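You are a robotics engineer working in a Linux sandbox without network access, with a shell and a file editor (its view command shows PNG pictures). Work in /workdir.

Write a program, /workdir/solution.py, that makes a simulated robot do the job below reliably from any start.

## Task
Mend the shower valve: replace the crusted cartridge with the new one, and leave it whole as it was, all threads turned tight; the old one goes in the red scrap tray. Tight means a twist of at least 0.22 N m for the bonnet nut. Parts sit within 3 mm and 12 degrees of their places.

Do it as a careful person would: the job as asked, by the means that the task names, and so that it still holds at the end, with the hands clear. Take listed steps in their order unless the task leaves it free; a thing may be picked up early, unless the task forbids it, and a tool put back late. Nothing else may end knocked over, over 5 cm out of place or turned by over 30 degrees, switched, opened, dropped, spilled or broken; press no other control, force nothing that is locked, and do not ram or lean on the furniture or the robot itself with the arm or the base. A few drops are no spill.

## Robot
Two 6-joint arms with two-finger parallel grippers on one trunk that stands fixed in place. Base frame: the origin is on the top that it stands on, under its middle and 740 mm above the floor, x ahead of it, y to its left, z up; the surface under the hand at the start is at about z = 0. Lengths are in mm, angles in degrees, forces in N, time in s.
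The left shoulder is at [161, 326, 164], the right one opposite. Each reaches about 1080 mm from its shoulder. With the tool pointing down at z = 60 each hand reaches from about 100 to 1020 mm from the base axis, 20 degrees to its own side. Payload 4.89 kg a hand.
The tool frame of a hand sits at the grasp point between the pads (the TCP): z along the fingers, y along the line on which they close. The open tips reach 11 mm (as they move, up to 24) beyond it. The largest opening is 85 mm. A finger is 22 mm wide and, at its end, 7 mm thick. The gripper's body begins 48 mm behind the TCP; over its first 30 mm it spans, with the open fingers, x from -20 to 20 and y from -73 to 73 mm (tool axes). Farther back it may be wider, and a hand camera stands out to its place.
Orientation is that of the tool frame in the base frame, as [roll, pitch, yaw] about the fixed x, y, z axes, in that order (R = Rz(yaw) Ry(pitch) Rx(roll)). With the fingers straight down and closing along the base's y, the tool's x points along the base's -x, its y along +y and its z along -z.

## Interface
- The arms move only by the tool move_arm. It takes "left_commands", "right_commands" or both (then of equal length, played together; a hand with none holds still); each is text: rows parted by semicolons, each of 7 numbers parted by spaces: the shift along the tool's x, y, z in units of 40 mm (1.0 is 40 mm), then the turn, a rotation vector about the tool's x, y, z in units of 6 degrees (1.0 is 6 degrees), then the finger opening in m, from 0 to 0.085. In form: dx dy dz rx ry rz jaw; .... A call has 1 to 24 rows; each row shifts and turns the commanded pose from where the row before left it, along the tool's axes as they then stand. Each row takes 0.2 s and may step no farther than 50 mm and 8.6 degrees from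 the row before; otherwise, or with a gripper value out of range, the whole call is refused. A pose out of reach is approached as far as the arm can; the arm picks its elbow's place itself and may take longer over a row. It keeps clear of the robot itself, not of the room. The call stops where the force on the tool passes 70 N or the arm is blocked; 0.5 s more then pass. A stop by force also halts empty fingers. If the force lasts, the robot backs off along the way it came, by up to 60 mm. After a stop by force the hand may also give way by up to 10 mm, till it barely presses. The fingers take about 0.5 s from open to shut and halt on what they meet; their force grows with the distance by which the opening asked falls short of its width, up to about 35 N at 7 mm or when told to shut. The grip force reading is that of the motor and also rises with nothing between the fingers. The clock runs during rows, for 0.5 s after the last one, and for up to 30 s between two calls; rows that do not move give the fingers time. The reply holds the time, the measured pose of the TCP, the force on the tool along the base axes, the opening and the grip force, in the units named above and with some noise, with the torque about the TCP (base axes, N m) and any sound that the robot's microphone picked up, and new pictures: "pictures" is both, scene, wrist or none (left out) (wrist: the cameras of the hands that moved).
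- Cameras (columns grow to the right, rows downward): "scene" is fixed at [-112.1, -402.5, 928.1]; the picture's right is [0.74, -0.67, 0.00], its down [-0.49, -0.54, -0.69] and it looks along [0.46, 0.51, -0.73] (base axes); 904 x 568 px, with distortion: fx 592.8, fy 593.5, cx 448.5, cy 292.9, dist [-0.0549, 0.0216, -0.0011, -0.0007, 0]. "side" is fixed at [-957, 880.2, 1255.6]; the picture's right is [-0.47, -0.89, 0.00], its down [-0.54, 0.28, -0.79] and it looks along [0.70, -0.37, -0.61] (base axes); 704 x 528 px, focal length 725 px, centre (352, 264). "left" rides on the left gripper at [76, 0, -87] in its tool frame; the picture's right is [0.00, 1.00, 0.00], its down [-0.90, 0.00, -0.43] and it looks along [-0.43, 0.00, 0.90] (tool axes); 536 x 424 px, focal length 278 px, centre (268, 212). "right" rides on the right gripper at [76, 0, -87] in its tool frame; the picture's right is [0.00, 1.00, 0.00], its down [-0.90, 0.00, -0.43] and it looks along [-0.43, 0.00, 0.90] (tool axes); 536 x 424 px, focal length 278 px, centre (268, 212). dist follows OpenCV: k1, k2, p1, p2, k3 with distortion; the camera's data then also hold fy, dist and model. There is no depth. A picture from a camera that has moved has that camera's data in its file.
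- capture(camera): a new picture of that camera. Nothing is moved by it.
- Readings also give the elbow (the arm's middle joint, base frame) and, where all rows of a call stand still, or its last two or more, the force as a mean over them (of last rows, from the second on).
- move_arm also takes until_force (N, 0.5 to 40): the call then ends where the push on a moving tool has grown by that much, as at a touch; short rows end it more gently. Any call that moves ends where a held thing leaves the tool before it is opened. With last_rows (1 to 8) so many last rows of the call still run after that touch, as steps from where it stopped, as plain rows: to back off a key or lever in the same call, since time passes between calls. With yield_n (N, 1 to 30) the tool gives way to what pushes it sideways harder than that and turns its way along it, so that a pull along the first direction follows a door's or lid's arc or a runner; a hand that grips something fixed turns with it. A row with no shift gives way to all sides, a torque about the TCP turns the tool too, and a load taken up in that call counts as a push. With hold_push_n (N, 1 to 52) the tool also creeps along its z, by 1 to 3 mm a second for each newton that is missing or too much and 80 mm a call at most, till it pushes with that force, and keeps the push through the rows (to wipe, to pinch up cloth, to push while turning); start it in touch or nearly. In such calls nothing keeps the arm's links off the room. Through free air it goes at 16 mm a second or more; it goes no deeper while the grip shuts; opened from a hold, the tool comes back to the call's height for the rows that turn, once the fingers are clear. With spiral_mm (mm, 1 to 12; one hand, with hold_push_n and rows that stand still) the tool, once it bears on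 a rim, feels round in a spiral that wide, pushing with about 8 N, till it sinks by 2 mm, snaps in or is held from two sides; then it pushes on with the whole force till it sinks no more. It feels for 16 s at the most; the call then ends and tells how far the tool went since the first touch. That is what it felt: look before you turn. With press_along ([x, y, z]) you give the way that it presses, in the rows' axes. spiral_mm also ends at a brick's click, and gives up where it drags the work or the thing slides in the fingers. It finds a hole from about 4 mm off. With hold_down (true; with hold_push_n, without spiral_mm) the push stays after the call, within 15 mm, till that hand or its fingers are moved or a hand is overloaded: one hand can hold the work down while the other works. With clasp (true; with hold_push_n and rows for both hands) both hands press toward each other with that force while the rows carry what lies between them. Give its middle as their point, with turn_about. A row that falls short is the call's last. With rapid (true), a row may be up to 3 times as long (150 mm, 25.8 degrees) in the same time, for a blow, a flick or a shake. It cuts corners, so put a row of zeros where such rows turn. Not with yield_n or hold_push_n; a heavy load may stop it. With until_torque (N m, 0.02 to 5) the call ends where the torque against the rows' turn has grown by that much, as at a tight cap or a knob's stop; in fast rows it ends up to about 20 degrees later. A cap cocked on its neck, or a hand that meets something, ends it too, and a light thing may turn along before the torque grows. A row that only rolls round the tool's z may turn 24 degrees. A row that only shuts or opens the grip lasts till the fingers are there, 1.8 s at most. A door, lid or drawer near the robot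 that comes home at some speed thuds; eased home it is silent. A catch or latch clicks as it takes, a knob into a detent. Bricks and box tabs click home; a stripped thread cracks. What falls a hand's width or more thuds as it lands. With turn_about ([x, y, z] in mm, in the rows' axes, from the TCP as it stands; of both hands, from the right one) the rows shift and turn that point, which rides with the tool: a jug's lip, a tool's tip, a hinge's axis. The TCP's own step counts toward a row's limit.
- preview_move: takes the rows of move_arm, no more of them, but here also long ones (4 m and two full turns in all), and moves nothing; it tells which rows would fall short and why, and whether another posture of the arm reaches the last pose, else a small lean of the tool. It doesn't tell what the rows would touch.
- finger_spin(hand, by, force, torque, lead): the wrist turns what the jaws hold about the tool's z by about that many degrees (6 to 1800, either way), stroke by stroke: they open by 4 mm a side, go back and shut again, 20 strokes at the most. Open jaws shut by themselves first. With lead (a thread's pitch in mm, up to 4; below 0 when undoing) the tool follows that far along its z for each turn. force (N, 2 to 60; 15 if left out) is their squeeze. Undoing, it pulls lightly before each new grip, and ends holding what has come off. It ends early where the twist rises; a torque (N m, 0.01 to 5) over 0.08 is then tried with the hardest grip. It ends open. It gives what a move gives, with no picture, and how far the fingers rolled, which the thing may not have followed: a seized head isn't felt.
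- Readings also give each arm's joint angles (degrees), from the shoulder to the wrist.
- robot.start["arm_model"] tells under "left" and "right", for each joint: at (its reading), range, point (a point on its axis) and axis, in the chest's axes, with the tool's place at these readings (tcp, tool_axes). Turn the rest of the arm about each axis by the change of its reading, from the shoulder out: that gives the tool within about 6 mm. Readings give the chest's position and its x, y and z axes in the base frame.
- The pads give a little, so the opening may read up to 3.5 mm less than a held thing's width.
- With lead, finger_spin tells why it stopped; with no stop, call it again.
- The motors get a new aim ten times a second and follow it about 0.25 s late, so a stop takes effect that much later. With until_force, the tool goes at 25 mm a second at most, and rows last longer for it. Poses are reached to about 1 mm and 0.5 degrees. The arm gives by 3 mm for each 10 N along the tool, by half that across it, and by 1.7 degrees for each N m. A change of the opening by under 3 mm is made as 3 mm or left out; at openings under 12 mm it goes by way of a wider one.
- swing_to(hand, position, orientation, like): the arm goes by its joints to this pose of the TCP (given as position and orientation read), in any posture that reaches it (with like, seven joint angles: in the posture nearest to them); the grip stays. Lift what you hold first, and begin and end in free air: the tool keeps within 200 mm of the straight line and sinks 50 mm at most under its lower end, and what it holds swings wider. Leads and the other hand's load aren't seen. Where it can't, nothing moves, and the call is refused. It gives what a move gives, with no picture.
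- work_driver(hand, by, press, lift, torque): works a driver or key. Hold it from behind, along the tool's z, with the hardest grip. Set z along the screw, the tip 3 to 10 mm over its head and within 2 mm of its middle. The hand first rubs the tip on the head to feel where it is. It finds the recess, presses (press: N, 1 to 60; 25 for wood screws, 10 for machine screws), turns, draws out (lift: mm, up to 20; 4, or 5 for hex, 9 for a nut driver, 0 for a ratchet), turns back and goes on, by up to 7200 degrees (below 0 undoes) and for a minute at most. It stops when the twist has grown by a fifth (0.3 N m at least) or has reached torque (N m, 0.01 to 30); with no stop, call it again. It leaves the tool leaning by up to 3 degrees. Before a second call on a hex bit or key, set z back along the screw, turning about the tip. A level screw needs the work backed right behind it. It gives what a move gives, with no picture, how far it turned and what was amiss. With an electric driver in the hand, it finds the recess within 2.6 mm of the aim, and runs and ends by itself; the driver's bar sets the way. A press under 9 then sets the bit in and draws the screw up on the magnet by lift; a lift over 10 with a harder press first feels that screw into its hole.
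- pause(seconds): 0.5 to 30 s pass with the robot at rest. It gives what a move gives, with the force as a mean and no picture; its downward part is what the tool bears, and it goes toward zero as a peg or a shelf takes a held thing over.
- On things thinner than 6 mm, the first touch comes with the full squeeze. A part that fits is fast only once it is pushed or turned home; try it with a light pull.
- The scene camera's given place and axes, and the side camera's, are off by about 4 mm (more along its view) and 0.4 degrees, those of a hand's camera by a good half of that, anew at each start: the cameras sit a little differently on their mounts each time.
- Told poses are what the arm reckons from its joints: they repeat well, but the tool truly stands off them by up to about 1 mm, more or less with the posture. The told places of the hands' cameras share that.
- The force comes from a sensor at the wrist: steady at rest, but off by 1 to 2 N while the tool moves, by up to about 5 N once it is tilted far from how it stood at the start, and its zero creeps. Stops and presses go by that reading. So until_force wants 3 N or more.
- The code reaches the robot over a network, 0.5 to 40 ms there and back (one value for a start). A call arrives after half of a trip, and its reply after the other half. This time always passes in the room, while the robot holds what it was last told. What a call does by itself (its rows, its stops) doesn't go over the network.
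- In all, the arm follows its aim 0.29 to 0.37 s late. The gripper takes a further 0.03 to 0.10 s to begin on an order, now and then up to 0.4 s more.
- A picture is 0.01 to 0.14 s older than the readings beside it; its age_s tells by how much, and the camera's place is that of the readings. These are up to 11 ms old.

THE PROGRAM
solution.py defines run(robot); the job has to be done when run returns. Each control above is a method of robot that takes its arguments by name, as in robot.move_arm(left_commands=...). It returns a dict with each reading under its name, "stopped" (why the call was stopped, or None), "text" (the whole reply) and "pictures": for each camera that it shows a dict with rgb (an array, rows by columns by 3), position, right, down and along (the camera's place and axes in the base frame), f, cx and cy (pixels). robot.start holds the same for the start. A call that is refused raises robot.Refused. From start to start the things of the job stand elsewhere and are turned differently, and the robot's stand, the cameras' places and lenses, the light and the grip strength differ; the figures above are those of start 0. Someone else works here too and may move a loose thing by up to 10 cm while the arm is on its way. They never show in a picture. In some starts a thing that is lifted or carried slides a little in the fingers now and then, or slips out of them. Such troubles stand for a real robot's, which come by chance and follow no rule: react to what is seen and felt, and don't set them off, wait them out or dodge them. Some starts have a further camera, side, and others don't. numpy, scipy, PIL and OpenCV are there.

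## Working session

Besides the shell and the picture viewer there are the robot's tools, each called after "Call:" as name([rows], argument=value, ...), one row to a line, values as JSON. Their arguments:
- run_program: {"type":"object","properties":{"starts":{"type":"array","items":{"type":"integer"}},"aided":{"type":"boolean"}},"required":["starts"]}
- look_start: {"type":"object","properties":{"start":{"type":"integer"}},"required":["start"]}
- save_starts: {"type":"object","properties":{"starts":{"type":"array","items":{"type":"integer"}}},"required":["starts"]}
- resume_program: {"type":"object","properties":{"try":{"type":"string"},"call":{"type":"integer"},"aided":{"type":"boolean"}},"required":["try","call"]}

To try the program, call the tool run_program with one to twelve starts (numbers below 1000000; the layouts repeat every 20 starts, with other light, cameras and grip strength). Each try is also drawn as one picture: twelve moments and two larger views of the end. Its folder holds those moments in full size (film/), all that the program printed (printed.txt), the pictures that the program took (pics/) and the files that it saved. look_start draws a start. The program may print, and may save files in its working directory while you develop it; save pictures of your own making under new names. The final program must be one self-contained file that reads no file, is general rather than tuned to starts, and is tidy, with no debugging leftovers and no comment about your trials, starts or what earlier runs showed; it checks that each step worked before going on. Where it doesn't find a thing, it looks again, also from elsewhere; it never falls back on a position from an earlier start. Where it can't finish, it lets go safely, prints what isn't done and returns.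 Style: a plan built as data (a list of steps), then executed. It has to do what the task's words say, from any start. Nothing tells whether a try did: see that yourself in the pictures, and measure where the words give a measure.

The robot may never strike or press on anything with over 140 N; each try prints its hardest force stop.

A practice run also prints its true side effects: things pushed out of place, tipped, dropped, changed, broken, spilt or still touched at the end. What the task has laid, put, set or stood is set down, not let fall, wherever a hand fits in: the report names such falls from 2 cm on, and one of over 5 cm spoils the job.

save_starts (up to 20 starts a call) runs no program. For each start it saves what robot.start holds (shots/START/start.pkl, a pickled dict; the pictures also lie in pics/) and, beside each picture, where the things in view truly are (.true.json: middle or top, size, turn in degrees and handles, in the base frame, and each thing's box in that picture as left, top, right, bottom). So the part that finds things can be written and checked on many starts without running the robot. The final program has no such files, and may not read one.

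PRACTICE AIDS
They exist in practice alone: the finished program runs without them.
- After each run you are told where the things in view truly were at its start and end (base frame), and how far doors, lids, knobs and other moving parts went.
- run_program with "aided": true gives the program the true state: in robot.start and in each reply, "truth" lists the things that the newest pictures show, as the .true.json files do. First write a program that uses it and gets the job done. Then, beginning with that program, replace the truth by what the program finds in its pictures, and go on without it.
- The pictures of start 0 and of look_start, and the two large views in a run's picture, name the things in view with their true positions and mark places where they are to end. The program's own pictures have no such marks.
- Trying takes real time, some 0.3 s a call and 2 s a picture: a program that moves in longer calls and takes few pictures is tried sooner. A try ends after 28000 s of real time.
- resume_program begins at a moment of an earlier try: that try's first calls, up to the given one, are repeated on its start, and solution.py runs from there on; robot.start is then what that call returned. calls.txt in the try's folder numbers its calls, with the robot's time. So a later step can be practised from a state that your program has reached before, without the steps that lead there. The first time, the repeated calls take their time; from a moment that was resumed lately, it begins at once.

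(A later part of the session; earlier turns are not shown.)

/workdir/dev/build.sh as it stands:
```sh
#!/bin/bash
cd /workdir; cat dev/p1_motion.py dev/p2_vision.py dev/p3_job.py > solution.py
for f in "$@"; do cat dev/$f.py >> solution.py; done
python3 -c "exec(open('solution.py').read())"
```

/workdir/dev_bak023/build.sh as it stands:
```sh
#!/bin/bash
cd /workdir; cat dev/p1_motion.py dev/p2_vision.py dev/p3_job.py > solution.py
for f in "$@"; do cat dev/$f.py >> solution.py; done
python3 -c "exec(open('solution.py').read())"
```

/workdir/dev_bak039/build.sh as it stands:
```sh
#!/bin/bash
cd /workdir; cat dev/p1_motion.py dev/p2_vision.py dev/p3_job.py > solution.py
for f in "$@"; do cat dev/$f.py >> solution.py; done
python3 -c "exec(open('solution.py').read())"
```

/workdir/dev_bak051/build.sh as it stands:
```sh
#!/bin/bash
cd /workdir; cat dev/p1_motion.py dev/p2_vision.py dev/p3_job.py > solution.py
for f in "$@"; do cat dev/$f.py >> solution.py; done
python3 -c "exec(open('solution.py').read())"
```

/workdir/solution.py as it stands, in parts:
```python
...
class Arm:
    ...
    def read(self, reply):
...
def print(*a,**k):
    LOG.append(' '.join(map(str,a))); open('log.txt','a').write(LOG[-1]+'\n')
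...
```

```bash
cd /workdir; sed -n 471,940p dev/p3_job.py
```

```text
            raise Trouble('the %s is no longer where it was' % name)


# ---------------------------------------------------------------------------------------------
# Handling
# ---------------------------------------------------------------------------------------------

STANDOFF = 70.0
DRAG = 45.0
NUDGES = [(0, 0), (0, 0), (1.2, 0), (-2.4, 0), (1.2, 3), (0, -6), (0, 3)]     # along the tool's x, and about its z


class Handler(Watcher):
    """Takes parts up and sets them down. Goals are lists of (cost, pose of the part)."""

    def __init__(self, robot):
        super().__init__(robot)
        self.held = None                    # the name of the part in the fingers
        self.hold = np.eye(4)               # its pose in the tool frame
        self.slid = False
        self.least_width = 0.0              # below it the fingers are on air, or on what the part stood round
        self.hemmed_in = set()              # parts round which an arm has found no room for its fingers

    def in_tray(self, name, pose):
        x, y, z = apply(inv(self.places['tray']), [middle_of(name, pose)])[0]
        return abs(x) < 70 and abs(y) < 55 and z < TRAY_FLOOR + PARTS[name].height / 2 + 5

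    def under_plate(self, name, pose):
        depth = -distance_to(drum(self.places['valve'], 59, 0, 46), apply(pose, SHAPES[name].corners)).min()
        return depth > 1.5 and not self.on_valve(pose)

    def free_spots(self, name, count):
        """Places on bare bench with room round them, each with a cost."""
        cells = grid(*BENCH_X, *BENCH_Y, CELL)
        bare = cv2.distanceTransform((self.bench == 1).astype(np.uint8), cv2.DIST_L2, 3).ravel() * CELL
        cells, bare, valve = cells[bare > 40], bare[bare > 40], self.places['valve'][:3, 3]
        apart = np.min([distance_to(shape, cells + (0, 0, 8)) for shape in self.solids(name)], 0)
        reach = np.min([norm(cells - foot, axis=1) for foot in (self.arm.foot, self.idle.foot, (0, 0, 0))], 0)
        costs = (norm(cells - valve, axis=1) + 4 * (95 - np.minimum(apart, bare + 20)).clip(0)
                 + 2 * (280 - reach).clip(0) + 1000 * (apart < 55)) / 25
        for other in self.loose(name) + ['tray']:       # nothing should have to be carried over another part
            place = middle_of(other, self.places[other]) * (1, 1, 0)
            costs += (90 - np.minimum(off_line(place, valve, cells), off_line(cells, valve, place))).clip(0) / 12
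        for _ in range(count):
            k = costs.argmin()
            yield costs[k], cells[k]
            costs = np.where(norm(cells - cells[k], axis=1) < 80, np.inf, costs)

    def parking(self, name, pose):
        """Goals on the bench: upright if it can be, else so that the next grip can turn the part further up."""
        costs, spots = zip(*[(cost + abs(yaw) / 25, frame(*cell, yaw_of(self.places['valve']) + yaw))
                             for cost, cell in self.free_spots(name, 7 if tilt_of(pose) < 8 else 9)
                             for yaw in range(-180, 180, 30)])

        def room_to_regrip(stage, choices):
            rooms = [self.room_for_hand(name, spots @ stage, grasp, width) for grasp, width, _ in choices]
            return np.max([np.zeros(len(spots))] + rooms, 0)

        goals, standing = [], room_to_regrip(rests(name)[0], grasps(name, True))
        for price, stage in stages(name):
            if price == 0 or tilt_of(stage) < tilt_of(pose) + 25:
                better = [goal for goal in goals if tilt_of(goal[1]) < tilt_of(stage) - 25]
                spare = standing if tilt_of(stage) < 45 else room_to_regrip(stage, [
                    (grasp, width, cost) for grasp, width, cost in grasps(name, False)
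                    if lean_of(stage @ grasp) <= MOST_LEAN and self.merits(name, better, grasp, width).max() > -price - 20])
                idle = price > 0 and tilt_of(stage) > tilt_of(pose) - 25
                goals += [(price + cost + 100 * (room < 6) + 60 * idle, spot @ stage)
                          for cost, spot, room in zip(costs, spots, spare)]
        return goals

    def room_for_hand(self, name, poses, grasp, width):
        """Spare room for the hand that takes or leaves the part at each of the poses."""
        tools, spare = poses @ grasp, np.full(len(poses), -1000.0)
        usable = np.flatnonzero(lean_of(tools) <= MOST_LEAN)
        if len(usable):
            tools, first = tools[usable], poses[usable[0]]
            ignore = [name]
            if self.on_valve(first):
                ignore += ['valve'] + [other for other in PARTS if other in self.places and self.on_valve(self.places[other])]
            spare[usable] = np.min([self.room.clearance(self.arm, tools @ frame(z=-back), opening, ignore=ignore)
                                    for back, opening in ((0, width), (0, opening_for(width)), (STANDOFF, OPEN))], 0)
        return spare

    def merits(self, name, goals, grasp, width, cap=20.0):
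        costs, poses = (np.array(column) for column in zip(*goals))
        spare = np.minimum(self.room_for_hand(name, poses, grasp, width), cap)
        return np.where(spare > 0, spare / 2 - costs - (lean_of(poses @ grasp) / 20) ** 2, -np.inf)

    def choose_grasps(self, name, pose, goals, upright=True):
        """Poses of the part with grasps and widths, best first, with which it can be taken and left at a goal."""
        poses, options = pose[None] if upright else alike(name, pose), []
        for grasp, width, cost in grasps(name, upright):
            spare = np.minimum(self.room_for_hand(name, poses, grasp, width), 20)
            merit = self.merits(name, goals, grasp, width, spare.max()).max() if spare.max() > 0 else -np.inf
            for start, room in zip(poses, spare):
                if room > 0 and merit > -np.inf:
                    turn = abs(wrap(yaw_of(start @ grasp) - yaw_of(self.arm.aim)))
                    price = cost + (lean_of(start @ grasp) / 20) ** 2 + turn / 200 + (spare.max() - room) / 2
                    options.append((price - merit, start, grasp, width))
        return [option[1:] for option in sorted(options, key=lambda option: option[0])]

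    def reach_round(self, name, choices):
        """Brings the open fingers round the part, with the first of the choices to which there is a way."""
        arm = self.arm
        for pose, grasp, width in choices[:6]:
            arm.jaw, within = opening_for(width), 3 if tilt_of(pose) < 8 else 6
            if self.travel(pose @ grasp @ frame(z=-STANDOFF), onward=[pose @ grasp]):
                self.confirm(name, self.look(), within)
                if arm.line(pose @ grasp, 5, until_force=8):
                    raise Trouble('the fingers touched something on their way to the %s' % name)
                self.confirm(name, self.look(), within)
                return pose, width
        raise OutOfReach('no way to the %s' % name)

    def take(self, name, choices):
        arm = self.arm
        pose, width = self.reach_round(name, choices)
        arm.shut(width)
        if abs(arm.width - width) > 5:
            raise Trouble('the fingers missed the %s' % name)
        hold = inv(arm.pose) @ pose
        if tilt_of(pose) < 1:
            hold[1, 3] = 0
        if name == 'nut' and self.on_valve(pose):
            self.unscrew(pose[2, 3])
        self.held, self.hold, self.slid = name, hold, False
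        self.least_width = 4 if name.endswith('cartridge') else max(4, width - 12)
        self.fallen.discard(name)
        self.hemmed_in.discard(name)
        del self.room.solids[name]
        self.lift()

    def drag(self, name, pose):
        """Presses on the part with the shut finger tips and draws it towards the open."""
        arm, shape, middle = self.arm, SHAPES[name], middle_of(name, pose)
        points, things = apply(pose, shape.faces[:, :3]), self.solids(name) + self.room.walls
        upper = (shape.faces[:, 3:6] @ pose[2, :3] > 0.85) & shape.shown(shape.faces[:, :3], 1e4 * pose[2, :3])
        tops = points[upper][::1 + upper.sum() // 20]
        tools = np.array([frame(*top + (0, 0, tip_depth(0)), yaw) @ DOWN for top in tops for yaw in range(0, 360, 30)])
        _, spot = next(self.free_spots(name, 1))

        def crowding(shift):
            swept = np.vstack([points[::20] + share * shift for share in (0.3, 0.6, 1)])
            return sum(np.exp(-distance_to(thing, swept) / 12).mean() for thing in things) + norm(middle + shift - spot) / 4000

        for shift in sorted((DRAG * frame(yaw=a)[:3, 0] for a in range(0, 360, 20)), key=crowding)[:4 * upper.any()]:
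            spare = np.min([self.room.clearance(arm, twist(step) @ tools, 0, ignore=[name])
                            for step in (0 * shift, shift / 2, shift)], 0)
            costs = norm(tools[:, :2, 3] - (middle - 0.1 * shift)[:2], axis=1) - 2 * np.minimum(spare, 8)
            for tool in [tools[k] for k in np.argsort(costs) if spare[k] > 0][:3]:
                arm.grip(0)
                if self.travel(raised(tool, 40), onward=[tool, twist(shift) @ tool]):
                    if arm.line(frame(*tool[:2, 3], points[:, 2].min() + tip_depth(0) + 5, yaw_of(tool)) @ DOWN, 5, until_force=7):
                        arm.line(raised(arm.aim, -3))
                        arm.line(twist(shift) @ arm.aim, 5, until_force=20)
                    self.fallen.add(name)
                    self.note(name, twist(arm.aim[:3, 3] - tool[:3, 3]) @ raised(pose, tool[2, 3] - arm.aim[2, 3]))
                    arm.line(raised(arm.aim, STANDOFF))
                    return
        raise OutOfReach('no way to the %s' % name)

    def unscrew(self, foot):
        """Turns the gripped nut, stroke by stroke, until a light pull lifts it."""
        arm, part = self.arm, PARTS['nut']
        start, rise, top = arm.aim, 0.0, max(0, part.seat + part.proud - foot)
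        ignore = ['valve', 'nut', 'old cartridge', 'new cartridge']
        ends = []
        for way in (1, -1):
            spare = self.room.clearance(arm, [start @ frame(yaw=way * a) for a in range(5, 80, 5)], 70, ignore=ignore)
            ends.append(start @ frame(yaw=way * 5 * np.cumprod(spare > 0).sum()))
        sweep, turned_by = wrap(yaw_of(ends[1]) - yaw_of(ends[0])), 0
        while sweep > 25 and turned_by < 2200:
            stroke = wrap(yaw_of(ends[1]) - yaw_of(arm.aim))
            turned_by += stroke
            rise = min(top, turned_by * PITCH / 360)
            arm.line(raised(ends[1], rise + 2))
            if not arm.line(raised(arm.aim, 6), 1, until_force=7):
                return
            arm.line(raised(ends[1], rise))
            arm.grip(part.width + 13)
            arm.line(raised(ends[0], rise))
            arm.trust_reading()
            arm.line(raised(ends[0], rise))
            arm.shut(part.width)
        raise Trouble('the nut does not come off')

    def gauge(self):
        """Sees how the part sits in the fingers."""
        name, view = self.held, self.look()
        shape, pose = SHAPES[name], view.tool @ self.hold
        if self.arm.width < self.least_width:
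            raise Trouble('the %s has left the fingers' % name)
        kept, (score, seen) = held_pose(shape, pose, view)
        if max(kept, score) < LIKELY:
            self.slid = True
        elif score > kept + 0.05 and (norm(middle_of(name, seen) - middle_of(name, pose)) > 3.5
                                    or tilt_of(inv(pose) @ seen) > 4):
            self.hold, self.slid = inv(view.tool) @ seen, True
        return view

    def headroom(self, name, pose):
        """How far the part has to rise from the pose to be well above everything."""
        points = apply(pose, SHAPES[name].corners)
        rise = max(0.0, 22 - points[:, 2].min())
        while min(distance_to(shape, points + (0, 0, rise)).min() for shape in self.solids(name)) < 16:
            rise += 2
        return rise

    def lift(self):
        arm = self.arm
        for _ in range(4):
            rise = self.headroom(self.held, arm.aim @ self.hold)
            if rise < 3:
                return
            if arm.line(raised(arm.aim, rise), 5, until_force=20):
                raise Trouble('the %s is stuck' % self.held)
            self.gauge()
        raise Trouble('the %s keeps sliding' % self.held)

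    def set_down(self, goals):
        """Carries the held part to the best of the goals, lowers it until it rests there and lets go."""
        arm, name = self.arm, self.held
        merits = self.merits(name, goals, inv(self.hold), arm.width)
        load = apply(self.hold, SHAPES[name].corners[::7])
        for goal in itertools.islice(varied([goal for _, goal in goals], merits), 6):
            over = raised(goal, self.headroom(name, goal))
            if self.on_valve(goal) and self.slid:
                raise Trouble('the %s has slid in the fingers' % name)
            if self.travel(over @ inv(self.hold), load, [raised(goal, -6) @ inv(self.hold)]):
                break
        else:
            raise OutOfReach('no way to set the %s down' % name)
        view = self.gauge()
        if self.in_tray(name, goal):
            self.room.solids[name] = bulk(name, arm.pose @ self.hold)
            try:
                self.confirm('tray', view, 8)
            finally:
                del self.room.solids[name]
        arm.line(over @ inv(self.hold))
        if self.on_valve(goal):
            self.feel_home(goal)
        else:
            self.lower(goal[2, 3] - 6, 5)
            self.gauge()
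            if (arm.pose @ self.hold)[2, 3] > goal[2, 3] + 8:
                self.room.solids['obstacle %d' % len(self.room.solids)] = [drum(twist(goal[:3, 3] * (1, 1, 0)), 30, 0, 20)]
                raise Trouble('something is in the way of the %s' % name)
        self.note(name, goal)
        self.release()

    def lower(self, height, force):
        arm = self.arm
        return arm.line(raised(arm.aim, height - (arm.aim @ self.hold)[2, 3]), 5, until_force=force)

    def feel_home(self, goal):
        """Lowers the part onto the valve; where it catches, gives way to the push and feels round."""
        arm, free = self.arm, self.arm.force
        for shift, turn in NUDGES:
            if self.slid:
                raise Trouble('the %s has slid in the fingers' % self.held)
            self.lower(goal[2, 3] - 5, 10)
            if (arm.pose @ self.hold)[2, 3] < goal[2, 3] + 4.5:
                return
            self.gauge()
            arm.line(twist((arm.force - free) * (0.15, 0.15, 0) + (0, 0, 1.2)) @ arm.aim @ frame(shift, 0, 0, turn))
        raise Trouble('the %s does not go onto its seat' % self.held)

    def release(self):
        arm = self.arm
        if arm.jaw == 0:
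            arm.grip(opening_for(arm.width))
        self.held = None
        back, up = arm.aim @ frame(z=-STANDOFF), raised(arm.aim, STANDOFF)
        arm.line(back if self.room.clearance(arm, [back], arm.jaw, ignore=PARTS)[0] > -4 else up, 10)

    def let_go(self):
        """After a mishap: sets down whatever is in the fingers and draws the hand back."""
        arm, name = self.arm, self.held
        arm.rest(5)
        if name and arm.width >= self.least_width:
            try:
                self.gauge()
                self.lift()
                return self.set_down(self.parking(name, arm.pose @ self.hold))
            except Trouble:
                arm.rest(5)
        if name:
            if arm.width >= 4:
                balls = arm.balls(arm.aim[None], hand_balls(arm.width))[0]
                arm.line(raised(arm.aim, min(-1, 2 - (balls[:, 2] - balls[:, 3]).min())), 5, until_force=5)
            x, y, z = (arm.pose @ self.hold)[:3, 3]
            self.fallen.add(name)
            self.note(name, frame(x, y, max(z, 0) * self.on_valve(frame(x, y, z)), yaw_of(arm.pose @ self.hold)))
        self.release()


# ---------------------------------------------------------------------------------------------
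# The job. Each step looks first, does the next thing that is needed, and tells whether it is done.
# ---------------------------------------------------------------------------------------------

class Job(Handler):

    def get_ready(self):
        for arm in (self.arm, self.idle):
            arm.line(raised(arm.aim, max(0, TOUR_HEIGHT - arm.aim[2, 3])))
        self.arm, self.idle = self.room.arms[::-1]
        self.change_arms()
        return True

    def find(self, name):
        """Finds the part among the things that lie about; the others are kept clear of from then on."""
        place = self.locate(name)[:3, 3]
        self.room.solids['strays'] = [drum(twist(stray), 28, 0, 35) for stray in self.strays if norm(stray - place) > 110]
        return True

    def move(self, name, pose, goals=()):
        """Takes the part to one of the goals; where that cannot be done at once, to a better place on the bench."""
        if goals and all(self.merits(name, goals, grasp, width).max() == -np.inf for grasp, width, _ in grasps(name, True)):
            raise OutOfReach('the place for the %s is out of reach' % name)
        stands = tilt_of(pose) < (25 if self.on_valve(pose) else 8)
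        choices = self.choose_grasps(name, pose, goals) if goals and tilt_of(pose) < 8 else []
        if not choices:
            goals = self.parking(name, pose)
            choices = (stands and self.choose_grasps(name, pose, goals)) or self.choose_grasps(name, pose, goals, False)
        try:
            self.take(name, [] if self.under_plate(name, pose) else choices)
        except OutOfReach:
            if self.on_valve(pose) or name not in self.hemmed_in:
                self.hemmed_in.add(name)
                raise
            self.drag(name, pose)
        else:
            self.set_down(goals)
        return False

    def take_off(self, name):
        pose = self.locate(name)
        return (tilt_of(pose) < 5 and pose[2, 3] < 2) or self.move(name, pose)

    def scrap(self, name):
        tray, pose = self.locate('tray'), self.locate(name)
        if self.in_tray(name, pose):
            if name not in self.fallen:
                return True
            self.fallen.discard(name)
        return self.move(name, pose, [(np.hypot(x, y) / 8, tray @ frame(x, y, TRAY_FLOOR, yaw))
                                      for x in (-40, -20, 0, 20, 40) for y in (-25, 0, 25) for yaw in range(0, 360, 30)])

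    def put_on(self, name):
        part, pose = PARTS[name], self.locate(name)
        seat = raised(self.places['valve'], part.seat + part.proud)
        if not self.on_valve(pose):
            return self.move(name, pose, [(abs(yaw) / 10, seat @ frame(yaw=yaw))
                                          for yaw in ([0] if part.keyed else range(-180, 180, 30))])
        askew = tilt_of(pose) > 6 or (part.keyed and abs(yaw_of(inv(seat) @ pose)) > 9)
        if askew or pose[2, 3] > seat[2, 3] + 3 or name in self.fallen:
            return self.move(name, pose)
        if name == 'nut':
            self.tighten(pose)
        return abs(self.press(name, pose) - part.seat) < 2.5 or self.move(name, self.locate(name))

    def tighten(self, pose):
        """Runs the nut down and pulls on it until it has resisted twice."""
        self.reach_round('nut', self.choose_grasps('nut', pose, [(0, pose)]))
        resisted = 0
        for _ in range(8):
            for _ in range(6 if self.spin(pose) else 0):
                resisted += self.pull() > TIGHT
                if resisted == 2:
                    return self.release()
        raise Trouble('the nut does not come tight')

    def spin(self, pose):
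        """Screws the nut on, for as long as one call lasts. True if its twist has risen."""
        arm, part = self.arm, PARTS['nut']
        reply = arm.read(self.robot.finger_spin(hand=arm.side, by=1800, force=20, lead=PITCH, torque=TIGHT))
        arm.aim, arm.jaw = arm.pose.copy(), opening_for(part.width)
        arm.line(frame(*pose[:2, 3], max(arm.aim[2, 3], part.seat + part.grip), yaw_of(arm.aim)) @ DOWN)
        return 'rose to the torque' in (reply['stopped'] or '')

    def pull(self):
        """Turns the nut a little further. Gives the twist that it bore, from how far the wrist springs on when let go."""
        arm, width = self.arm, PARTS['nut'].width
        arm.shut(width)
        arm.play([arm.aim @ frame(yaw=turn) for turn in (2, 4, 6, 8)])
        strained = arm.pose
        arm.grip(opening_for(width))
        return yaw_of(inv(strained) @ arm.pose) / WRIST_GIVE

    def press(self, name, pose):
        """Presses on the part's top with the finger tips, and gives the height of its foot as felt."""
        arm, part = self.arm, PARTS[name]
        reach = part.height + tip_depth(part.pressed_with)
        for start, grasp, _ in self.choose_grasps(name, pose, [(0, pose)])[:4]:
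            over = raised(start @ grasp, reach - part.grip + 35)
            arm.jaw = part.pressed_with
            if self.travel(over):
                arm.line(raised(over, -27))
                arm.line(raised(over, -55), 5, until_force=32)
                foot = arm.pose[2, 3] - reach
                arm.line(over)
                return foot
        raise OutOfReach('no way to press on the %s' % name)

    def withdraw(self):
        arm = self.arm
        arm.jaw = OPEN
        return any(self.travel(raised(arm.aim, height - arm.aim[2, 3])) for height in (TOUR_HEIGHT, 300, 250))


PLAN = [
    ('clear the idle arm away', Job.get_ready),
    ('find the valve and the scrap tray', Job.survey),
    ('find the new cartridge', Job.find, 'new cartridge'),
    ('take the handle off', Job.take_off, 'handle'),
    ('take the sleeve off', Job.take_off, 'sleeve'),
    ('unscrew the bonnet nut', Job.take_off, 'nut'),
    ('put the crusted cartridge in the scrap tray', Job.scrap, 'old cartridge'),
    ('put the new cartridge in', Job.put_on, 'new cartridge'),
    ('screw the bonnet nut on tight', Job.put_on, 'nut'),
    ('put the sleeve back', Job.put_on, 'sleeve'),
    ('put the handle back', Job.put_on, 'handle'),
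    ('take the hands clear', Job.withdraw),
]
PASSES, ARM_CHANGES = 24, 8     # at the most, for one step


def recover(job, trouble, *what):
    try:
        job.let_go()
        if isinstance(trouble, OutOfReach) and 'valve' in job.places:
            job.change_arms(*what)
            job.calibrate()
    except Exception as further:
        print('  and then:', further)


def carry_out(job, action, *what):
    changes = 0
    for _ in range(PASSES):
        try:
            if action(job, *what):
                return True
        except Exception as trouble:        # whatever it is, nothing may be left in the fingers
            print('  trouble:', trouble)
            changes += isinstance(trouble, OutOfReach)
            recover(job, trouble, *what)
            if changes == ARM_CHANGES:
                break
    return False


def run(robot):
    job = Job(robot)
    for number, (label, *step) in enumerate(PLAN):
        print(label)
        if not carry_out(job, *step):
            carry_out(job, Job.withdraw)
            print('NOT DONE:', '; '.join(label for label, *_ in PLAN[number:-1]))
            return
    print('the valve is mended')
```

```bash
cd /workdir; dev/build.sh; cp -r dev dev_bak059 2>/dev/null; wc -l solution.py; grep -n "truth\|open(\|imwrite\|pickle\|import " solution.py; python3 -m pyflakes solution.py 2>&1 | head; python3 - <<'E'
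import ast,re
src=open('/workdir/solution.py').read()
t=ast.parse(src)
names=[n.name for n in ast.walk(t) if isinstance(n,(ast.FunctionDef,ast.ClassDef))]
for n in t.body:
    if isinstance(n,ast.Assign):
        for x in ast.walk(n.targets[0]):
            if isinstance(x,ast.Name): names.append(x.id)
print([n for n in names if len(re.findall(r'\b'+n+r'\b',src))<2])
print(max(len(l) for l in src.splitlines()))
E
```

```text
1669 solution.py
1:import functools
2:import itertools
3:from dataclasses import dataclass
5:import cv2
6:import numpy as np
7:from scipy.spatial.transform import Rotation as Rot
python3.13: No module named pyflakes
[]
141
```

Call:
run_program(starts=[1000,1001,1002,1003,1004,1005])

```text
start 1000: the program ran to its end; ended at 767 s after 488 calls; force stops 0; side effects: none; picture: runs/060_start1000/film.png
truly, at the start (base frame, mm): new cartridge middle [189.0, -6.0, 41.0], turned -137.0 degrees; lever handle middle [182.0, 190.0, 113.0], turned -90.0 degrees; trim sleeve middle [210.0, 190.0, 72.0], turned -90.0 degrees; red scrap tray top [240.0, 428.0, 4.0], turned -74.0 degrees; scrap tray middle [240.0, 428.0, 15.0], turned -74.0 degrees; green coil middle [410.0, 730.0, 14.0], turned -173.0 degrees; leaflet middle [508.0, 85.0, 133.0], turned -76.0 degrees
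truly, at the end (base frame, mm): new cartridge middle [208.0, 190.0, 77.0], turned -89.0 degrees; lever handle middle [181.0, 190.0, 114.0], turned -90.0 degrees; trim sleeve middle [210.0, 190.0, 72.0], turned -90.0 degrees; crusted cartridge middle [286.0, 417.0, 45.0], turned 166.0 degrees; red scrap tray top [240.0, 428.0, 4.0], turned -74.0 degrees; leaflet middle [508.0, 85.0, 133.0], turned -76.0 degrees; scrap tray middle [240.0, 428.0, 15.0], turned -74.0 degrees
clear the idle arm away
find the valve and the scrap tray
find the new cartridge
take the handle off
take the sleeve off
unscrew the bonnet nut
put the crusted cartridge in the scrap tray
  trouble: stopped in row 6 (left hand): the arm was blocked (arm near the robot's body); the commanded pose is now the measured one
put the new cartridge in
screw the bonnet nut on tight
put the sleeve back
put the handle back
take the hands clear
the valve is mended

start 1001: the program ran to its end; ended at 763 s after 433 calls; force stops 0; side effects: none; picture: runs/060_start1001/film.png
truly, at the start (base frame, mm): new cartridge middle [259.0, -267.0, 41.0], turned 6.0 degrees; lever handle middle [282.0, -10.0, 113.0], turned -90.0 degrees; trim sleeve middle [310.0, -10.0, 72.0], turned -90.0 degrees; red scrap tray top [262.0, 283.0, 4.0], turned -117.0 degrees; leaflet middle [555.0, 126.0, 133.0], turned -80.0 degrees; scrap tray middle [262.0, 283.0, 15.0], turned -117.0 degrees
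truly, at the end (base frame, mm): lever handle middle [282.0, -10.0, 114.0], turned -90.0 degrees; trim sleeve middle [310.0, -10.0, 72.0], turned -90.0 degrees; crusted cartridge middle [261.0, 278.0, 45.0], turned -27.0 degrees; red scrap tray top [262.0, 283.0, 4.0], turned -117.0 degrees; leaflet middle [555.0, 126.0, 133.0], turned -80.0 degrees
clear the idle arm away
find the valve and the scrap tray
find the new cartridge
take the handle off
take the sleeve off
unscrew the bonnet nut
put the crusted cartridge in the scrap tray
put the new cartridge in
screw the bonnet nut on tight
  trouble: the nut is no longer where it was
put the sleeve back
put the handle back
take the hands clear
the valve is mended

start 1002: the program ran to its end; ended at 750 s after 433 calls; force stops 0; side effects: none; picture: runs/060_start1002/film.png
truly, at the start (base frame, mm): new cartridge middle [171.0, -232.0, 41.0], turned -34.0 degrees; lever handle middle [282.0, -10.0, 113.0], turned -90.0 degrees; trim sleeve middle [310.0, -10.0, 72.0], turned -90.0 degrees; red scrap tray top [409.0, 221.0, 4.0], turned -107.0 degrees; leaflet middle [597.0, -103.0, 133.0], turned -98.0 degrees; scrap tray middle [409.0, 221.0, 15.0], turned -107.0 degrees
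truly, at the end (base frame, mm): new cartridge middle [308.0, -10.0, 77.0], turned -90.0 degrees; lever handle middle [282.0, -10.0, 114.0], turned -90.0 degrees; trim sleeve middle [310.0, -10.0, 72.0], turned -90.0 degrees; crusted cartridge middle [413.0, 219.0, 45.0], turned 43.0 degrees; red scrap tray top [409.0, 221.0, 4.0], turned -107.0 degrees; leaflet middle [597.0, -103.0, 133.0], turned -98.0 degrees; scrap tray middle [409.0, 221.0, 15.0], turned -107.0 degrees
clear the idle arm away
find the valve and the scrap tray
find the new cartridge
take the handle off
take the sleeve off
unscrew the bonnet nut
put the crusted cartridge in the scrap tray
put the new cartridge in
screw the bonnet nut on tight
put the sleeve back
put the handle back
take the hands clear
the valve is mended

start 1003: the program ran to its end; ended at 767 s after 446 calls; force stops 0; side effects: none; picture: runs/060_start1003/film.png
truly, at the start (base frame, mm): new cartridge middle [341.0, -224.0, 41.0], turned -160.0 degrees; lever handle middle [232.0, -60.0, 113.0], turned -90.0 degrees; trim sleeve middle [260.0, -60.0, 72.0], turned -90.0 degrees; red scrap tray top [183.0, 205.0, 4.0], turned -105.0 degrees; leaflet middle [585.0, -44.0, 133.0], turned -97.0 degrees
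truly, at the end (base frame, mm): new cartridge middle [258.0, -60.0, 77.0], turned -91.0 degrees; lever handle middle [232.0, -60.0, 114.0], turned -91.0 degrees; trim sleeve middle [260.0, -60.0, 72.0], turned -90.0 degrees; crusted cartridge middle [185.0, 203.0, 45.0], turned -15.0 degrees; red scrap tray top [183.0, 205.0, 4.0], turned -105.0 degrees; leaflet middle [585.0, -44.0, 133.0], turned -97.0 degrees
clear the idle arm away
find the valve and the scrap tray
find the new cartridge
take the handle off
take the sleeve off
unscrew the bonnet nut
put the crusted cartridge in the scrap tray
put the new cartridge in
screw the bonnet nut on tight
put the sleeve back
put the handle back
  trouble: the handle has slid in the fingers
take the hands clear
the valve is mended

start 1004: the program ran to its end; ended at 781 s after 434 calls; force stops 0; side effects: none; picture: runs/060_start1004/film.png
truly, at the start (base frame, mm): new cartridge middle [324.0, -23.0, 41.0], turned 62.0 degrees; lever handle middle [282.0, 190.0, 113.0], turned -90.0 degrees; trim sleeve middle [310.0, 190.0, 72.0], turned -90.0 degrees; red scrap tray top [329.0, 474.0, 4.0], turned -103.0 degrees; leaflet middle [525.0, 131.0, 133.0], turned -101.0 degrees; scrap tray middle [329.0, 474.0, 15.0], turned -103.0 degrees; green coil middle [510.0, 730.0, 14.0], turned -173.0 degrees
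truly, at the end (base frame, mm): new cartridge middle [308.0, 190.0, 77.0], turned -91.0 degrees; lever handle middle [281.0, 190.0, 114.0], turned -91.0 degrees; trim sleeve middle [310.0, 190.0, 72.0], turned -91.0 degrees; crusted cartridge middle [333.0, 472.0, 45.0], turned 52.0 degrees; red scrap tray top [329.0, 474.0, 4.0], turned -103.0 degrees; leaflet middle [525.0, 131.0, 133.0], turned -101.0 degrees
clear the idle arm away
find the valve and the scrap tray
find the new cartridge
take the handle off
take the sleeve off
unscrew the bonnet nut
  trouble: stopped in row 16 (left hand): the held thing left the tool; the commanded pose is now the measured one
put the crusted cartridge in the scrap tray
put the new cartridge in
screw the bonnet nut on tight
put the sleeve back
put the handle back
take the hands clear
the valve is mended

start 1005: the program ran to its end; ended at 656 s after 409 calls; force stops 0; side effects: none; picture: runs/060_start1005/film.png
truly, at the start (base frame, mm): new cartridge middle [375.0, -76.0, 41.0], turned -30.0 degrees; lever handle middle [282.0, 190.0, 113.0], turned -90.0 degrees; trim sleeve middle [310.0, 190.0, 72.0], turned -90.0 degrees; red scrap tray top [328.0, 459.0, 4.0], turned -72.0 degrees; leaflet middle [604.0, 324.0, 133.0], turned -83.0 degrees; scrap tray middle [328.0, 459.0, 15.0], turned -72.0 degrees; green coil middle [510.0, 730.0, 14.0], turned -173.0 degrees
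truly, at the end (base frame, mm): new cartridge middle [309.0, 190.0, 77.0], turned -90.0 degrees; lever handle middle [282.0, 190.0, 114.0], turned -90.0 degrees; trim sleeve middle [310.0, 190.0, 72.0], turned -90.0 degrees; crusted cartridge middle [327.0, 458.0, 45.0], turned -42.0 degrees; red scrap tray top [328.0, 459.0, 4.0], turned -72.0 degrees; leaflet middle [604.0, 324.0, 133.0], turned -83.0 degrees
clear the idle arm away
find the valve and the scrap tray
find the new cartridge
take the handle off
take the sleeve off
unscrew the bonnet nut
put the crusted cartridge in the scrap tray
put the new cartridge in
screw the bonnet nut on tight
put the sleeve back
put the handle back
take the hands clear
the valve is mended
```

View /workdir/runs/060_start1000/film.png

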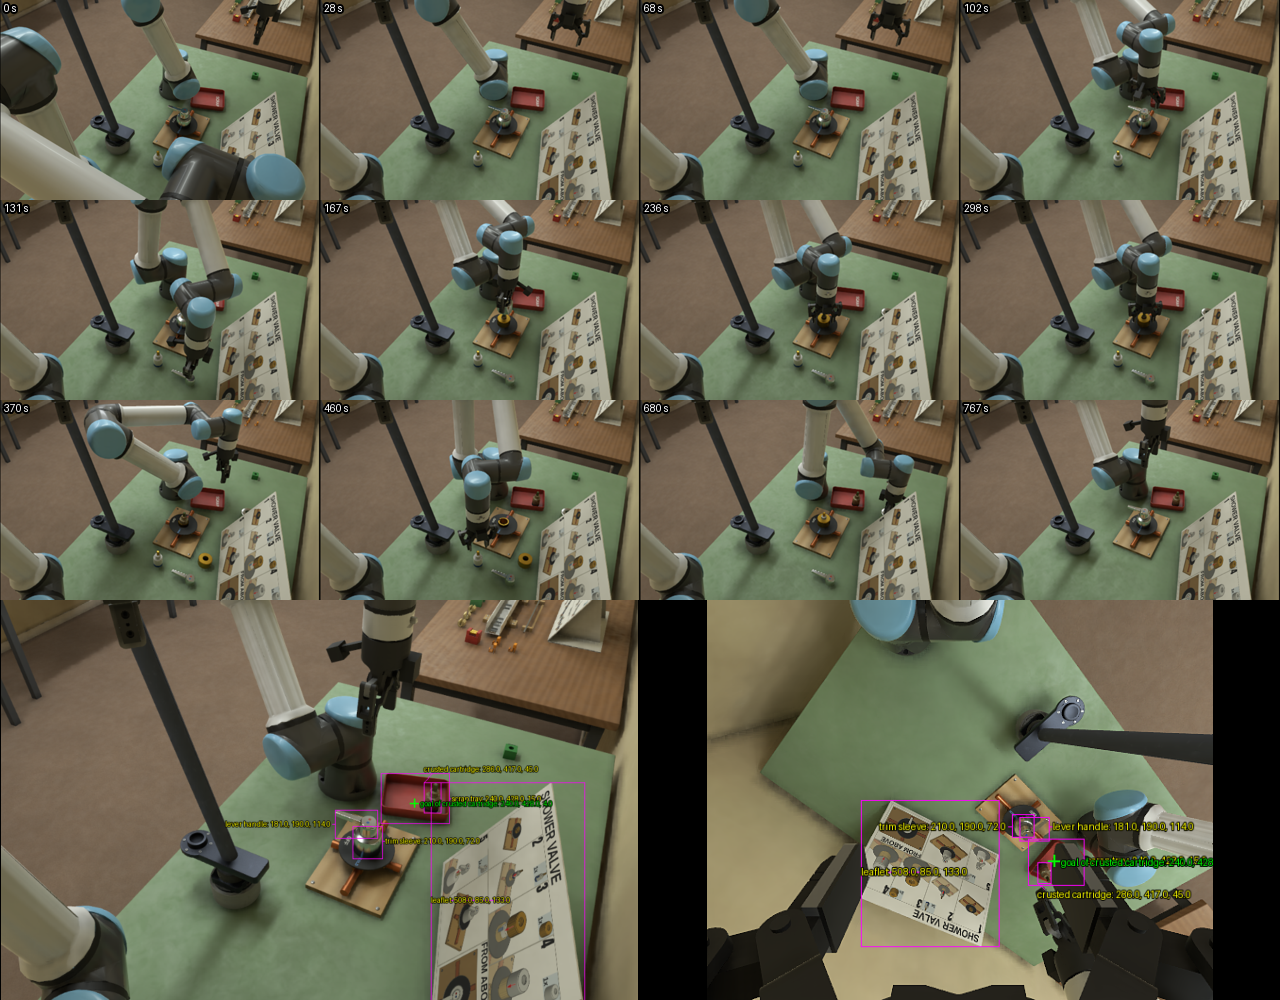

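View /workdir/runs/060_start1001/film.png

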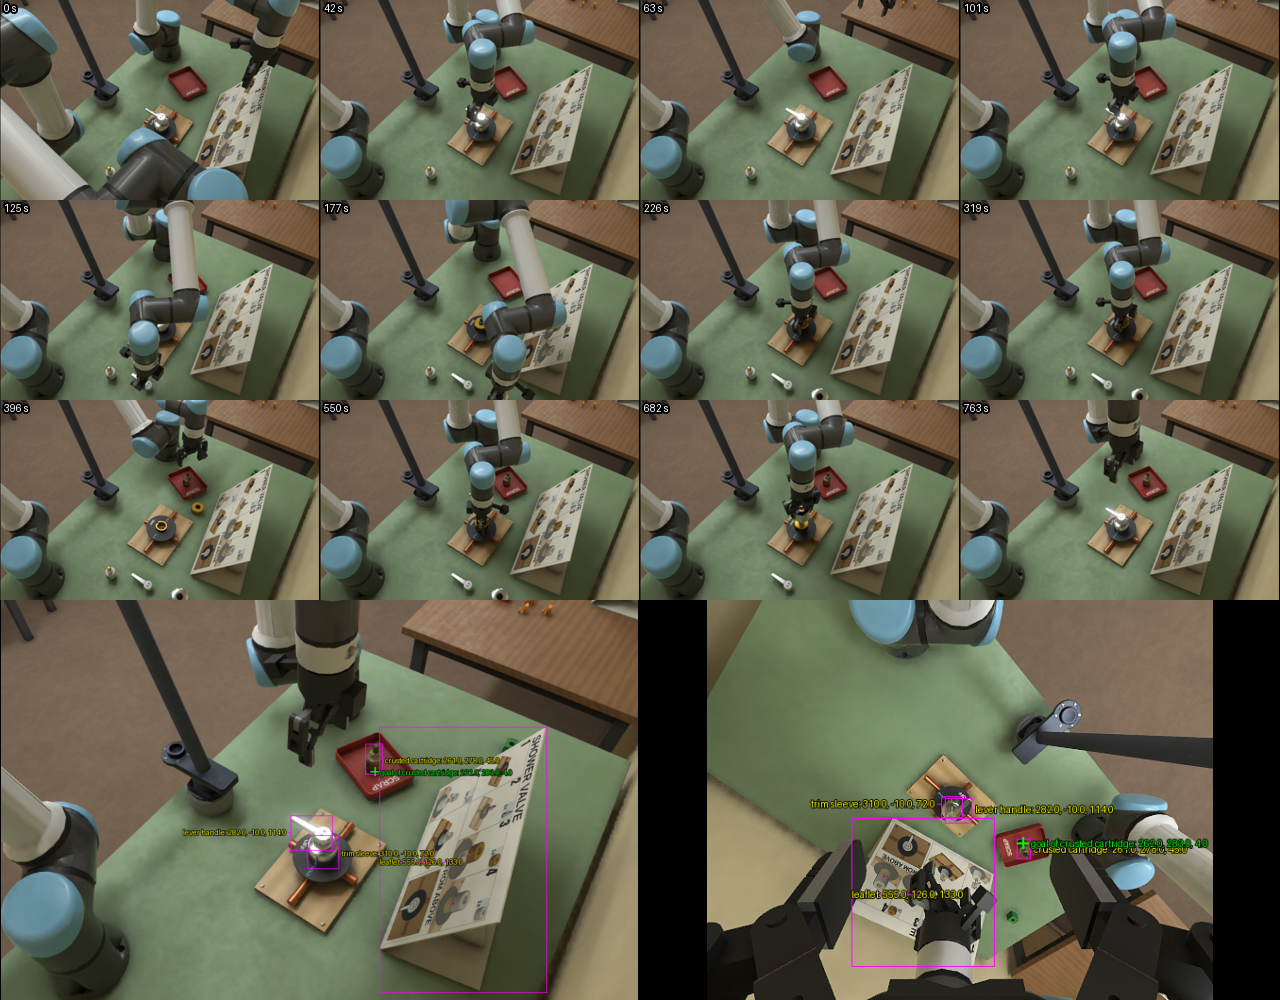

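```bash
cd /workdir; ls runs/060_start1000; cat dev/nut.py; grep -n "blocked" runs/060_start1000/calls.txt | head; wc runs/060_start1000/calls.txt; head -c 1500 runs/060_start1000/calls.txt
```

```text
calls.txt
film
film.png
pics
printed.txt
solution.py
import glob,re,sys
for f in sorted(sum((glob.glob('/workdir/runs/%s*/log.txt'%a) for a in sys.argv[1:]),[])):
    L=open(f).read().split('\n')
    idx=[i for i,l in enumerate(L) if 'fingers rolled' in l]
    if not idx: continue
    before=[l for l in L[:idx[0]] if 'locate(nut)' in l]
    after=[l for l in L[idx[-1]:] if 'press(nut' in l]
    if not before or not after: continue
    g=lambda l:(float(re.search(r'TRUE \[.*?, ([-0-9.]+)\] y([-0-9.]+)',l).group(1)),float(re.search(r'TRUE \[.*?, ([-0-9.]+)\] y([-0-9.]+)',l).group(2)))
    try: (z0,a),(z1,b)=g(before[-1]),g(after[0])
    except Exception as e: continue
    r=[re.search(r'rolled: ([-0-9.]+)',L[i]).group(1)+('*' if 'rose' in L[i] else '') for i in idx]
    print(f.split('/')[-2],'z',z0,z1,'turned',(a-b+180)%360-180+1080,r)
  488  1952 10702 runs/060_start1000/calls.txt
1 1.1 s move_arm
2 2.5 s move_arm
3 2.5 s preview_move
4 6.4 s move_arm
5 6.4 s preview_move
6 9.6 s move_arm
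7 10.5 s move_arm
8 10.5 s preview_move
9 12.4 s move_arm
10 13.2 s move_arm
11 13.3 s preview_move
12 15.7 s move_arm
13 16.6 s move_arm
14 16.6 s preview_move
15 20.3 s move_arm
16 21.1 s move_arm
17 27.8 s preview_move
18 31.7 s move_arm
19 32.5 s move_arm
20 32.6 s preview_move
21 35.8 s move_arm
22 36.7 s move_arm
23 36.7 s preview_move
24 42.2 s move_arm
25 43.0 s move_arm
26 43.1 s preview_move
27 48.5 s move_arm
28 51.4 s move_arm
29 52.2 s move_arm
30 53.0 s preview_move
31 56.2 s move_arm
32 57.1 s move_arm
33 57.1 s preview_move
34 59.0 s move_arm
35 59.8 s move_arm
36 59.9 s preview_move
37 62.3 s move_arm
38 63.1 s move_arm
39 63.2 s preview_move
40 66.8 s move_arm
41 67.7 s move_arm
42 68.2 s preview_move
43 72.1 s move_arm
44 72.9 s move_arm
45 73.0 s preview_move
46 76.2 s move_arm
47 77.0 s move_arm
48 77.1 s preview_move
49 82.6 s move_arm
50 83.4 s move_arm
51 96.0 s preview_move
52 98.0 s move_arm
53 98.8 s move_arm
54 98.9 s preview_move
55 102.1 s move_arm
56 103.0 s move_arm
57 104.3 s preview_move
58 104.3 s preview_move
59 107.5 s move_arm
60 108.4 s move_arm
61 111.9 s move_arm
62 112.7 s move_arm
63 113.8 s move_arm
64 115.5 s move_arm
65 117.7 s move_arm
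66 118.6 s move_arm
67 118.9 s preview_move
68 118.9 s preview_move
69 123.0 s move_arm
70 123.8 s move_arm
71 124.7 s move_arm
72 126.7 s move_arm
73 127.5 s move_arm
74 128.7 s move_arm
7
```

View /workdir/runs/060_start1004/film.png

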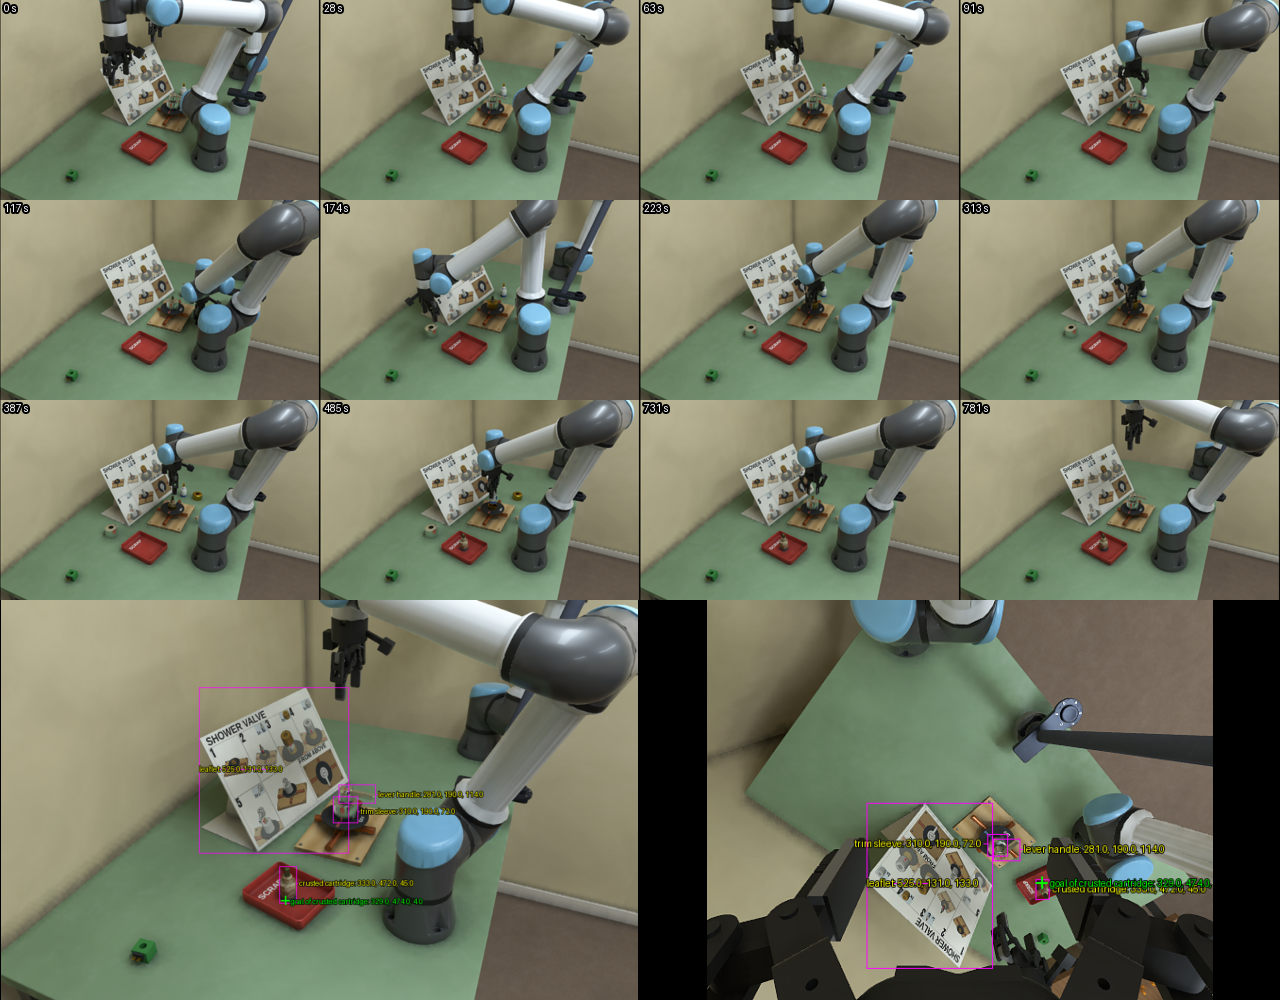

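```bash
cd /workdir; python3 - <<'E'
from PIL import Image
ims=[Image.open('runs/060_start%d/film.png'%s).crop((0,600,640,1000)) for s in (1002,1003,1004,1005)]
o=Image.new('RGB',(1280,800))
for k,i in enumerate(ims): o.paste(i,((k%2)*640,(k//2)*400))
o.save('dev/ends060.png')
E
grep -l "near the robot" runs/*/log.txt | wc -l; grep -l "near the robot" runs/05*/log.txt; cat dev/log.py | head -70
```

```text
0

# ---- dev logging --------------------------------------------------------------------------------
import traceback, sys, builtins
LOG=[]
def print(*a,**k):
    LOG.append(' '.join(map(str,a))); open('log.txt','a').write(LOG[-1]+'\n')
TN={'handle':'lever handle','sleeve':'trim sleeve','nut':'bonnet nut','old cartridge':'crusted cartridge','new cartridge':'new cartridge','tray':'red scrap tray'}
def fmt(x):
    if isinstance(x,np.ndarray) and x.shape==(4,4): return '<%.1f %.1f %.1f y%.0f t%.0f>'%(*x[:3,3],yaw_of(x),tilt_of(x))
    if isinstance(x,np.ndarray): return str(x) if x.size<7 else 'arr'
    if isinstance(x,float): return '%.2f'%x
    if isinstance(x,tuple): return '('+', '.join(map(fmt,x))+')'
    if isinstance(x,list): return '[%d]'%len(x)
    if isinstance(x,View): return 'view'
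    return str(x)
def tr(job,name):
    t=job.robot.truth.get(TN.get(name))
    return '' if not t else 'TRUE %s y%s t%s'%(t.get('centre') or t.get('top'),wrap(t['yaw']+90),t.get('tilt'))
def trace(cls,meth,extra=None):
    f=getattr(cls,meth)
    def g(self,*a,**k):
        t=time.process_time(); c=self.robot.calls; old=self.robot.tag
        if meth in('locate','gauge','confirm','tour','calibrate'): self.robot.tag=meth+' '+(a[0] if a and isinstance(a[0],str) else str(getattr(self,'held','') or ''))
        try: r=f(self,*a,**k)
        except Trouble: print('    %s(%s) raised, calls %d-%d'%(meth,', '.join(map(fmt,a)),c,self.robot.calls), extra(self,a,None) if extra else ''); raise
        finally: self.robot.tag=old
        print('    %s(%s) -> %s  [c%d v%d %.1fs]'%(meth,', '.join(map(fmt,a)),fmt(r),self.robot.calls,self.robot.n,time.process_time()-t), extra(self,a,r) if extra else '')
        return r
    setattr(cls,meth,g)
trace(Watcher,'locate',lambda s,a,r:('mid %s '%middle_of(a[0],r) if r is not None else '')+tr(s,a[0]))
trace(Watcher,'recognise',lambda s,a,r:'v%d'%s.robot.n); trace(Watcher,'find_large'); trace(Watcher,'change_arms')
trace(Watcher,'calibrate',lambda s,a,r:fmt(s.places['valve'])+' mount %s'%(s.arm.mount[:3,3]-[75.6,0,-86.4]))
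trace(Watcher,'map_bench',lambda s,a,r:([tuple(int(v) for v in p[:2]) for p in r],[float(w[1][0]) for w in s.room.walls]))
trace(Handler,'choose_grasps',lambda s,a,r:r and 'tool '+fmt(r[0][0]@r[0][1]@DOWN)+' w%d'%r[0][2])
trace(Handler,'unscrew'); trace(Handler,'let_go')
trace(Handler,'lower',lambda s,a,r:'at '+fmt(s.arm.pose@s.hold)+' F %s'%s.arm.force)
trace(Job,'press',lambda s,a,r:tr(s,a[0])); trace(Job,'pull',lambda s,a,r:'grip %s'%s.arm.width); trace(Job,'spin',lambda s,a,r:fmt(s.arm.pose@DOWN))
_held_pose=held_pose
def held_pose(shape,pose,view):
    kept,(score,seen)=r=_held_pose(shape,pose,view); D=inv(pose)@seen
    d=(apply(seen,[shape.middle])[0]-apply(pose,[shape.middle])[0])@view.tool[:3,:3]
    if kept<.75 or score>kept+.05: print('      held %.2f %.2f moved %s tilt %.1f w %.1f v%d'%(kept,score,d,tilt_of(D),view.arm.width,view.arm.robot.n), fmt(pose))
    return r
_look=Watcher.look
_gauge=Handler.gauge
def gauge(self):
    self.robot.tag='gauge '+self.held; return _gauge(self)
Handler.gauge=gauge
_confirm=Watcher.confirm
def confirm(self,name,view,within):
    score,pose=self.refit(name,self.places[name],[view],(2,2,.05,.05,.05,2)); d=norm(middle_of(name,pose)-middle_of(name,self.places[name]))
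    if score<.72 or d>within*.6: print('      confirm %s %.2f %.1f v%d'%(name,score,d,self.robot.n),tr(self,name))
    return _confirm(self,name,view,within)
Watcher.confirm=confirm
_travel=Watcher.travel
def travel(self,goal,load=None,onward=()):
    t=time.process_time(); r=_travel(self,goal,load,onward)
    if not r or time.process_time()-t>1.5: print('      travel',r,fmt(self.arm.aim@DOWN),'->',fmt(goal@DOWN),'%.1fs'%(time.process_time()-t))
    return r
Watcher.travel=travel
_recover=recover
def recover(job,trouble,*w):
    if not isinstance(trouble,Trouble): print('Error',''.join(traceback.format_exception(trouble)))
    _recover(job,trouble,*w)
_run=run
def run(robot):
    robot=Spy(robot); t=time.process_time()
    try: _run(robot)
    except Exception: print(traceback.format_exc()); builtins.print(LOG[-1][-150:])
    print('calls',robot.calls,'time',robot.time,'cpu %.0f'%(time.process_time()-t))
```

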